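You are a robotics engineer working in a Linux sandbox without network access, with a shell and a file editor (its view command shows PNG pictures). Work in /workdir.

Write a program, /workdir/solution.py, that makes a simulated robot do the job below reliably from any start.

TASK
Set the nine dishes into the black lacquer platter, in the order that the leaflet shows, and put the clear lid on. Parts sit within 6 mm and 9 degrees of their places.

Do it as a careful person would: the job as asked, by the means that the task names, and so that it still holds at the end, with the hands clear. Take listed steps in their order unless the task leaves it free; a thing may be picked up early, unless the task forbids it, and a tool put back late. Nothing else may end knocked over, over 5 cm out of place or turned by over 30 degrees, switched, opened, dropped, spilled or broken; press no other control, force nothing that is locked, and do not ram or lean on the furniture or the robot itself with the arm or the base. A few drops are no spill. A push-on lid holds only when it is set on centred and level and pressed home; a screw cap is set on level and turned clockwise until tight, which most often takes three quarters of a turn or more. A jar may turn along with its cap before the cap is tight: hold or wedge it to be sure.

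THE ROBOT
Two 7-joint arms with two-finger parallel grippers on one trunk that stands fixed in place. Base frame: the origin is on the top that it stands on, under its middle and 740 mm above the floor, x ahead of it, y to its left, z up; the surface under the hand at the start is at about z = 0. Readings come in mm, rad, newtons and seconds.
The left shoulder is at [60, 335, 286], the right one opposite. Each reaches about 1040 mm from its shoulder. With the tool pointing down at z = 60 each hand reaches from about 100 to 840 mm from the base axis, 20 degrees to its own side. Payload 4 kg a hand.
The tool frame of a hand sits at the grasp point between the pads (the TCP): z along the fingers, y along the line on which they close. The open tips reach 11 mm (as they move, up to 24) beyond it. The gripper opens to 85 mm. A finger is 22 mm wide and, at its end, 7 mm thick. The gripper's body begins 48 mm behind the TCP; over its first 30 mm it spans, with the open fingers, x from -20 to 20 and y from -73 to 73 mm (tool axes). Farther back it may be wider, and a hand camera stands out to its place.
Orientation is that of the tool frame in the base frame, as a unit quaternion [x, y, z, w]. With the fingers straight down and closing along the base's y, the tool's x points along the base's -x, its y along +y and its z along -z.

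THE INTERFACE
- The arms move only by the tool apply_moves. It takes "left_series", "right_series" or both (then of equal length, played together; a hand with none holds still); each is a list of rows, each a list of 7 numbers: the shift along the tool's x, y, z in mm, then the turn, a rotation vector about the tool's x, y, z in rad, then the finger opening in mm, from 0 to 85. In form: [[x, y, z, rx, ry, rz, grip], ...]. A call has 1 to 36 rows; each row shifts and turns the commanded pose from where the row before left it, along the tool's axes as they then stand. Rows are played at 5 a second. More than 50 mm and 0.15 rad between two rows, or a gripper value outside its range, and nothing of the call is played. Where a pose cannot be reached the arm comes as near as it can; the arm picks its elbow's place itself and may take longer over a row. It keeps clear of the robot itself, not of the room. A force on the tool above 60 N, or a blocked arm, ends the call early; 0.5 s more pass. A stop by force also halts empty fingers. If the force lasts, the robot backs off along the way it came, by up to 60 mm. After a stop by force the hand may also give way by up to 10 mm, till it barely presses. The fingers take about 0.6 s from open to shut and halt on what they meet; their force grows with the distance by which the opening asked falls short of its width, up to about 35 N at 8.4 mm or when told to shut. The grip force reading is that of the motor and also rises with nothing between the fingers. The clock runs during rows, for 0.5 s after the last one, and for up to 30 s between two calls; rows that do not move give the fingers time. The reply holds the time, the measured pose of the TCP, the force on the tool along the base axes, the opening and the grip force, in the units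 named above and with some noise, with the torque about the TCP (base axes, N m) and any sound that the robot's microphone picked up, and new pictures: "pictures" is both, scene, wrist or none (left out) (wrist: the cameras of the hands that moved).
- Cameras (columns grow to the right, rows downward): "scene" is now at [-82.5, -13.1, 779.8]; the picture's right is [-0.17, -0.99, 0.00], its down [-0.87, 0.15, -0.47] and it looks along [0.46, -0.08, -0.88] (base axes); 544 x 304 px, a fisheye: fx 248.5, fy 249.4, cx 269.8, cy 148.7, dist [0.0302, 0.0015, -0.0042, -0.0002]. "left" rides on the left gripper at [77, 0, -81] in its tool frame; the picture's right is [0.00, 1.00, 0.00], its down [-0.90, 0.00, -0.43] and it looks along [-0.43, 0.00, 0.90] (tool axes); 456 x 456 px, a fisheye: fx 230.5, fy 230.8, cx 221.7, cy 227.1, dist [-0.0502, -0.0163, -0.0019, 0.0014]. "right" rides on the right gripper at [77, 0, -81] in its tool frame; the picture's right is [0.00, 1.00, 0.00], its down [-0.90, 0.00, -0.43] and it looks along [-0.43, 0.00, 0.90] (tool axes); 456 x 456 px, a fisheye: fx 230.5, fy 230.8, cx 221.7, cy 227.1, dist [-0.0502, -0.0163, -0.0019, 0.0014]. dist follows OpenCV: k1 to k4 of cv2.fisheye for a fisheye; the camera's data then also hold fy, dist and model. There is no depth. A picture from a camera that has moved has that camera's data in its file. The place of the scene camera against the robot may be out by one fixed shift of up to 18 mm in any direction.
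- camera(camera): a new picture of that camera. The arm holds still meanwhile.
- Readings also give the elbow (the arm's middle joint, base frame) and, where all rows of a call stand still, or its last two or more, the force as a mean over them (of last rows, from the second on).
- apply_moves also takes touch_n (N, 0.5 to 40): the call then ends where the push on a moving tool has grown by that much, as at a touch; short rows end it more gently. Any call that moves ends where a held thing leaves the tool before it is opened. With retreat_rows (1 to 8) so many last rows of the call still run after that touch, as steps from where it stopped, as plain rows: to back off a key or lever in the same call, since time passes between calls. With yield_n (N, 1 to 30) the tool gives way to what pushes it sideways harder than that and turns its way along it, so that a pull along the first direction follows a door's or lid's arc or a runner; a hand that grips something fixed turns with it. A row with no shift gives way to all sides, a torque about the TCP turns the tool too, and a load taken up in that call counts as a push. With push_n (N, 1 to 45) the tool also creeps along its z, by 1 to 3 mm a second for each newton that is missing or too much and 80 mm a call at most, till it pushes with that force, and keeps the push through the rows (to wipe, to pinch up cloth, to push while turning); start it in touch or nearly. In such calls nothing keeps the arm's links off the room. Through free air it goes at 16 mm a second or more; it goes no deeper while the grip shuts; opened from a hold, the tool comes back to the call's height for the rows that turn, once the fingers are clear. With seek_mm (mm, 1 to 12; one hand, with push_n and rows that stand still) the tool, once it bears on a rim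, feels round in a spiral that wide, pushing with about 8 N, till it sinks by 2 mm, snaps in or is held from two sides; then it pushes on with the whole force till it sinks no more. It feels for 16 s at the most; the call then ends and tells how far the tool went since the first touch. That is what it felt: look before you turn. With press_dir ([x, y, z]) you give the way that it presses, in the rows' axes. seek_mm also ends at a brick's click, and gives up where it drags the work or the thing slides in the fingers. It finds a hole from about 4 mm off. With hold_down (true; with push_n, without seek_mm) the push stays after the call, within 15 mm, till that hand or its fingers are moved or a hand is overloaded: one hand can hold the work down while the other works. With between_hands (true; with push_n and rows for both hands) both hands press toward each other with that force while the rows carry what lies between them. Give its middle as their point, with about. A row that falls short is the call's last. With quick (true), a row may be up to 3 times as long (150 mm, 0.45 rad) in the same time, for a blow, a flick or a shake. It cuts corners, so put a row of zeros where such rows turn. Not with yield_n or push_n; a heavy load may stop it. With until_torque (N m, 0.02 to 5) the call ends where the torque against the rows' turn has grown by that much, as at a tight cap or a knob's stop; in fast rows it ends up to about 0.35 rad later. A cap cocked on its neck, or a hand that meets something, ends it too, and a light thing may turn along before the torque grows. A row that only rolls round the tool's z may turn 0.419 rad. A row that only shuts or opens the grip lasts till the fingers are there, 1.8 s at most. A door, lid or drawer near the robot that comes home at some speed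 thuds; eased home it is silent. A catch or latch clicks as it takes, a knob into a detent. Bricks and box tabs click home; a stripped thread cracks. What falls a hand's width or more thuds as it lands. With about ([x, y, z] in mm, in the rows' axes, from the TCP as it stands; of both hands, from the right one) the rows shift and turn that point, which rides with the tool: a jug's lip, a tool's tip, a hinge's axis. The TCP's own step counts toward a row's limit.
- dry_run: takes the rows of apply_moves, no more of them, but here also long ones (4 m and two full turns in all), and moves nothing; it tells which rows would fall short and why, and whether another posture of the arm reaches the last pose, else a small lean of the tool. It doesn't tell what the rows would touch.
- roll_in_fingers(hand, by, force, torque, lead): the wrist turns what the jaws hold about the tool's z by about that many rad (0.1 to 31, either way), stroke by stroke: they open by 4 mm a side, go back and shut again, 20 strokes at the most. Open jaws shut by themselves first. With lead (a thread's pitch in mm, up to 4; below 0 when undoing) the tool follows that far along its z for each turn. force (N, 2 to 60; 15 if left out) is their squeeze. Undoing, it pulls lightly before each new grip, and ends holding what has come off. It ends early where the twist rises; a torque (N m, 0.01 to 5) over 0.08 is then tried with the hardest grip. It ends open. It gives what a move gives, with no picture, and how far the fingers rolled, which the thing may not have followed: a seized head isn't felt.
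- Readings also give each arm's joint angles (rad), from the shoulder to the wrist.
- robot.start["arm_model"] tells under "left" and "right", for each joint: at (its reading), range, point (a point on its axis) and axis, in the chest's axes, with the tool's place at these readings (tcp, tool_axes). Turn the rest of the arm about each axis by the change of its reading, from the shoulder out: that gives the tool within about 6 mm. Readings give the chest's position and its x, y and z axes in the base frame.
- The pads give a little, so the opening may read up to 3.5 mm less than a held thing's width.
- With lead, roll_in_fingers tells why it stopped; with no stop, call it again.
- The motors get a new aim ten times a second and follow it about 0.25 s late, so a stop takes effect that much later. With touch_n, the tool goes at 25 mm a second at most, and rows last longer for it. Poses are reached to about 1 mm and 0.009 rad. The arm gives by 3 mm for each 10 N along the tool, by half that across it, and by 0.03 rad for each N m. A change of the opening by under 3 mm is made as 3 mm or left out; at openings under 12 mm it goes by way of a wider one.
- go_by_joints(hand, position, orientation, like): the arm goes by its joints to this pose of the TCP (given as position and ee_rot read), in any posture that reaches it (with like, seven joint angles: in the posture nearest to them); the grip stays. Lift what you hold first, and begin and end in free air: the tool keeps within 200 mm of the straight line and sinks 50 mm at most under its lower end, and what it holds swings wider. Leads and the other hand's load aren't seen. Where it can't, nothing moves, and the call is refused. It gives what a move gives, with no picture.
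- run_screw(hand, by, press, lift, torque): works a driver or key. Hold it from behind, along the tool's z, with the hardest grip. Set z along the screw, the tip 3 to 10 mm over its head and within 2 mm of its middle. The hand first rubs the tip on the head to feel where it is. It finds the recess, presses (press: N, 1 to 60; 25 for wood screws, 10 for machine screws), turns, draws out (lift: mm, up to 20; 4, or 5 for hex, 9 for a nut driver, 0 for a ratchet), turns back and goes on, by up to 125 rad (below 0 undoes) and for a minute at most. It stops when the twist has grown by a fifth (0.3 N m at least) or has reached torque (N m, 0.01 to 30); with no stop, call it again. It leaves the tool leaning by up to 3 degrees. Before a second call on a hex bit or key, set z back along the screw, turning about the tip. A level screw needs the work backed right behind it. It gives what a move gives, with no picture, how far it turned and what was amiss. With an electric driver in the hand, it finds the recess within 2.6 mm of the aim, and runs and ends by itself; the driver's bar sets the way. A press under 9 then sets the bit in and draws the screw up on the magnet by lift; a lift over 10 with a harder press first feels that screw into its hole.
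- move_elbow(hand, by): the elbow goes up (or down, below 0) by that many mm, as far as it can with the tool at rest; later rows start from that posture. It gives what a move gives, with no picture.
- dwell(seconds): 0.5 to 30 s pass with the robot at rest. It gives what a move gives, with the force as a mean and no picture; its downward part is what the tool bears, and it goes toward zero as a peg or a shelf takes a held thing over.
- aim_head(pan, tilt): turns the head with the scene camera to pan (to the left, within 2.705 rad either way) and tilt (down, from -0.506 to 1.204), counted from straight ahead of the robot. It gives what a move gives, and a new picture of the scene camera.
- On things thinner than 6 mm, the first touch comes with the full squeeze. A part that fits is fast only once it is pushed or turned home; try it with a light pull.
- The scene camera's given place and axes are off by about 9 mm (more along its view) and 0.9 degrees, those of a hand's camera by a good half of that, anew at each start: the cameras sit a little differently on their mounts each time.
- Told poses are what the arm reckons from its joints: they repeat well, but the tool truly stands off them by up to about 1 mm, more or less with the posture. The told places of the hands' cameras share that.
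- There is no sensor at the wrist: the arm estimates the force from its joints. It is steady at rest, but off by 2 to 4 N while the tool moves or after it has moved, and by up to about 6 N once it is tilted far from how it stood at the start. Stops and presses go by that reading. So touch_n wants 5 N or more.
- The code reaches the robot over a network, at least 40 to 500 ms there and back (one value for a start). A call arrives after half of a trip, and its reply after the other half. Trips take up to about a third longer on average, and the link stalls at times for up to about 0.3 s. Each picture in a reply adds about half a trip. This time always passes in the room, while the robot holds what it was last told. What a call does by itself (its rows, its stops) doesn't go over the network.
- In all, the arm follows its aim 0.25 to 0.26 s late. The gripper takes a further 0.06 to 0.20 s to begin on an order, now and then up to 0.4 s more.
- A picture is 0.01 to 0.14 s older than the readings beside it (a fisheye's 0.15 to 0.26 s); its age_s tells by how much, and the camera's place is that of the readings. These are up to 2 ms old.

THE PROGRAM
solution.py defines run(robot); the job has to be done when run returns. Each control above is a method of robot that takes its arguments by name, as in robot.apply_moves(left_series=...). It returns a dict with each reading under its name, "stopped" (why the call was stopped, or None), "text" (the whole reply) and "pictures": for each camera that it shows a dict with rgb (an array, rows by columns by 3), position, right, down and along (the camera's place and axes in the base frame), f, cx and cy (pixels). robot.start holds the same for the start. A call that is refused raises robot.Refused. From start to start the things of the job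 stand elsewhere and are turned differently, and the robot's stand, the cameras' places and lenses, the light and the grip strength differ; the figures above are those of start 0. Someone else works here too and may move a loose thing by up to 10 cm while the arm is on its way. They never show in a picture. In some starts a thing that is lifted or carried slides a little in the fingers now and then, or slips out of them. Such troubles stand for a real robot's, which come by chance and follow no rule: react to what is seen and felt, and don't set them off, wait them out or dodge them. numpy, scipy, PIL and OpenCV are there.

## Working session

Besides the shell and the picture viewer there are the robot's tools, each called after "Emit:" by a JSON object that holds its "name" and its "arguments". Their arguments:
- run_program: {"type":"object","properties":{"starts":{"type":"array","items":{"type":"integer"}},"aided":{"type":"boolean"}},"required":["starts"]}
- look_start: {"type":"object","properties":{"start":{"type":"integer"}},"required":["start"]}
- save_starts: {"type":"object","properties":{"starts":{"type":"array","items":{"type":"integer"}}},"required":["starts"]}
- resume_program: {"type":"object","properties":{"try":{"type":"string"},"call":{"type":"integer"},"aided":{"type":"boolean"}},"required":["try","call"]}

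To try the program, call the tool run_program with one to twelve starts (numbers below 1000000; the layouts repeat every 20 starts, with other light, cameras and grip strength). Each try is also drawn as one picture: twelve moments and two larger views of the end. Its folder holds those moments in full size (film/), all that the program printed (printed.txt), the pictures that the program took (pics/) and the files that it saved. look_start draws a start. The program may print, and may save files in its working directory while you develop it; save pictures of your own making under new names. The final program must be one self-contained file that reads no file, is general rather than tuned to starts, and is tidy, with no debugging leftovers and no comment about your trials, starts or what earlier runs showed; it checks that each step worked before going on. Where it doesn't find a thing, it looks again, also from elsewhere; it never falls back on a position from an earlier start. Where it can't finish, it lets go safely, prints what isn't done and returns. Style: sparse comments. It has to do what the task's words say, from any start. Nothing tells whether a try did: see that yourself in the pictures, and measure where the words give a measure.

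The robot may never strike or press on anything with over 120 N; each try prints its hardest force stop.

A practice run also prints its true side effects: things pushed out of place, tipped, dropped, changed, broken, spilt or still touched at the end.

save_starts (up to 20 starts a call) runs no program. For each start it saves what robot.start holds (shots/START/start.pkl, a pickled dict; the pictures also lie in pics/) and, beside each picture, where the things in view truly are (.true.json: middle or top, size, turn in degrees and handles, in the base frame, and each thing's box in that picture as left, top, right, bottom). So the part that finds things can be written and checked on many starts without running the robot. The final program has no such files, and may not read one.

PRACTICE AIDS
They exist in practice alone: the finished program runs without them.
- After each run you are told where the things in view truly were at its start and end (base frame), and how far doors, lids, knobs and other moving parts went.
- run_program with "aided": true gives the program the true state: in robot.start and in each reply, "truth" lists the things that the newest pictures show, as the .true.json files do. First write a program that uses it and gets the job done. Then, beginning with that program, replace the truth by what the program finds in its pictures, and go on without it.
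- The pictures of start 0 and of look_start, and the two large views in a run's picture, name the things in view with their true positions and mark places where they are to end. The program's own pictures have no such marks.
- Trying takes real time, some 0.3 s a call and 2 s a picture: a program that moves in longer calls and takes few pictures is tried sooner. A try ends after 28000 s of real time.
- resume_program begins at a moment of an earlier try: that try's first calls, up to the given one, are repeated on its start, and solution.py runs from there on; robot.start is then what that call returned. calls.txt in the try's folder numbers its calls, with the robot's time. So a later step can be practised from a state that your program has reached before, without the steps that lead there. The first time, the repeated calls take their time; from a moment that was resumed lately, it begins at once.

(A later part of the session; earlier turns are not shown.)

```bash
cd /workdir; cmp solution.py runs/029_start124/solution.py && echo "same as tested"; grep -n -E "open\(|pickle|truth|debug|imwrite|imread|/workdir" solution.py; wc -l solution.py; grep -n "^ *#" solution.py | grep -v -- "-----" | cut -c1-150; cat runs/029_start1*/printed.txt | sort | uniq -c
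```

```text
same as tested
157:         "beef": (120, 88, 74), "pickled radish": (202, 151, 174), "egg yolk": (207, 192, 98),
1535 solution.py
151:# The robot's own parts on the table: the camera mast with its foot and bracket, and the arms' bases.
155:# The leaflet's order: clockwise from the far side, then the middle.
331:# How freely a fit may shift and turn a body about the middle of its top, or a camera on its mount.
810:# A way to hold a body: width across the pads, opening to go over it, places for the pads, ways to face, cost.
     10 The platter is filled and its lid is on.
      1 Trying again: the carrot has moved
      1 Trying again: the carrot slipped out
      1 Trying again: the cucumber has moved
      1 Trying again: the lid slipped out
      1 Trying again: the mushroom is not where it was
      1 Trying again: the mushroom slipped out
      1 Trying again: the red cabbage has moved
      2 Trying again: the red cabbage met a neighbour
```

View /workdir/runs/029_start124/pics/598_right.png

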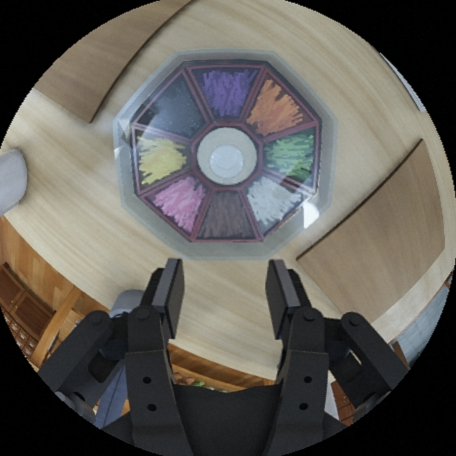

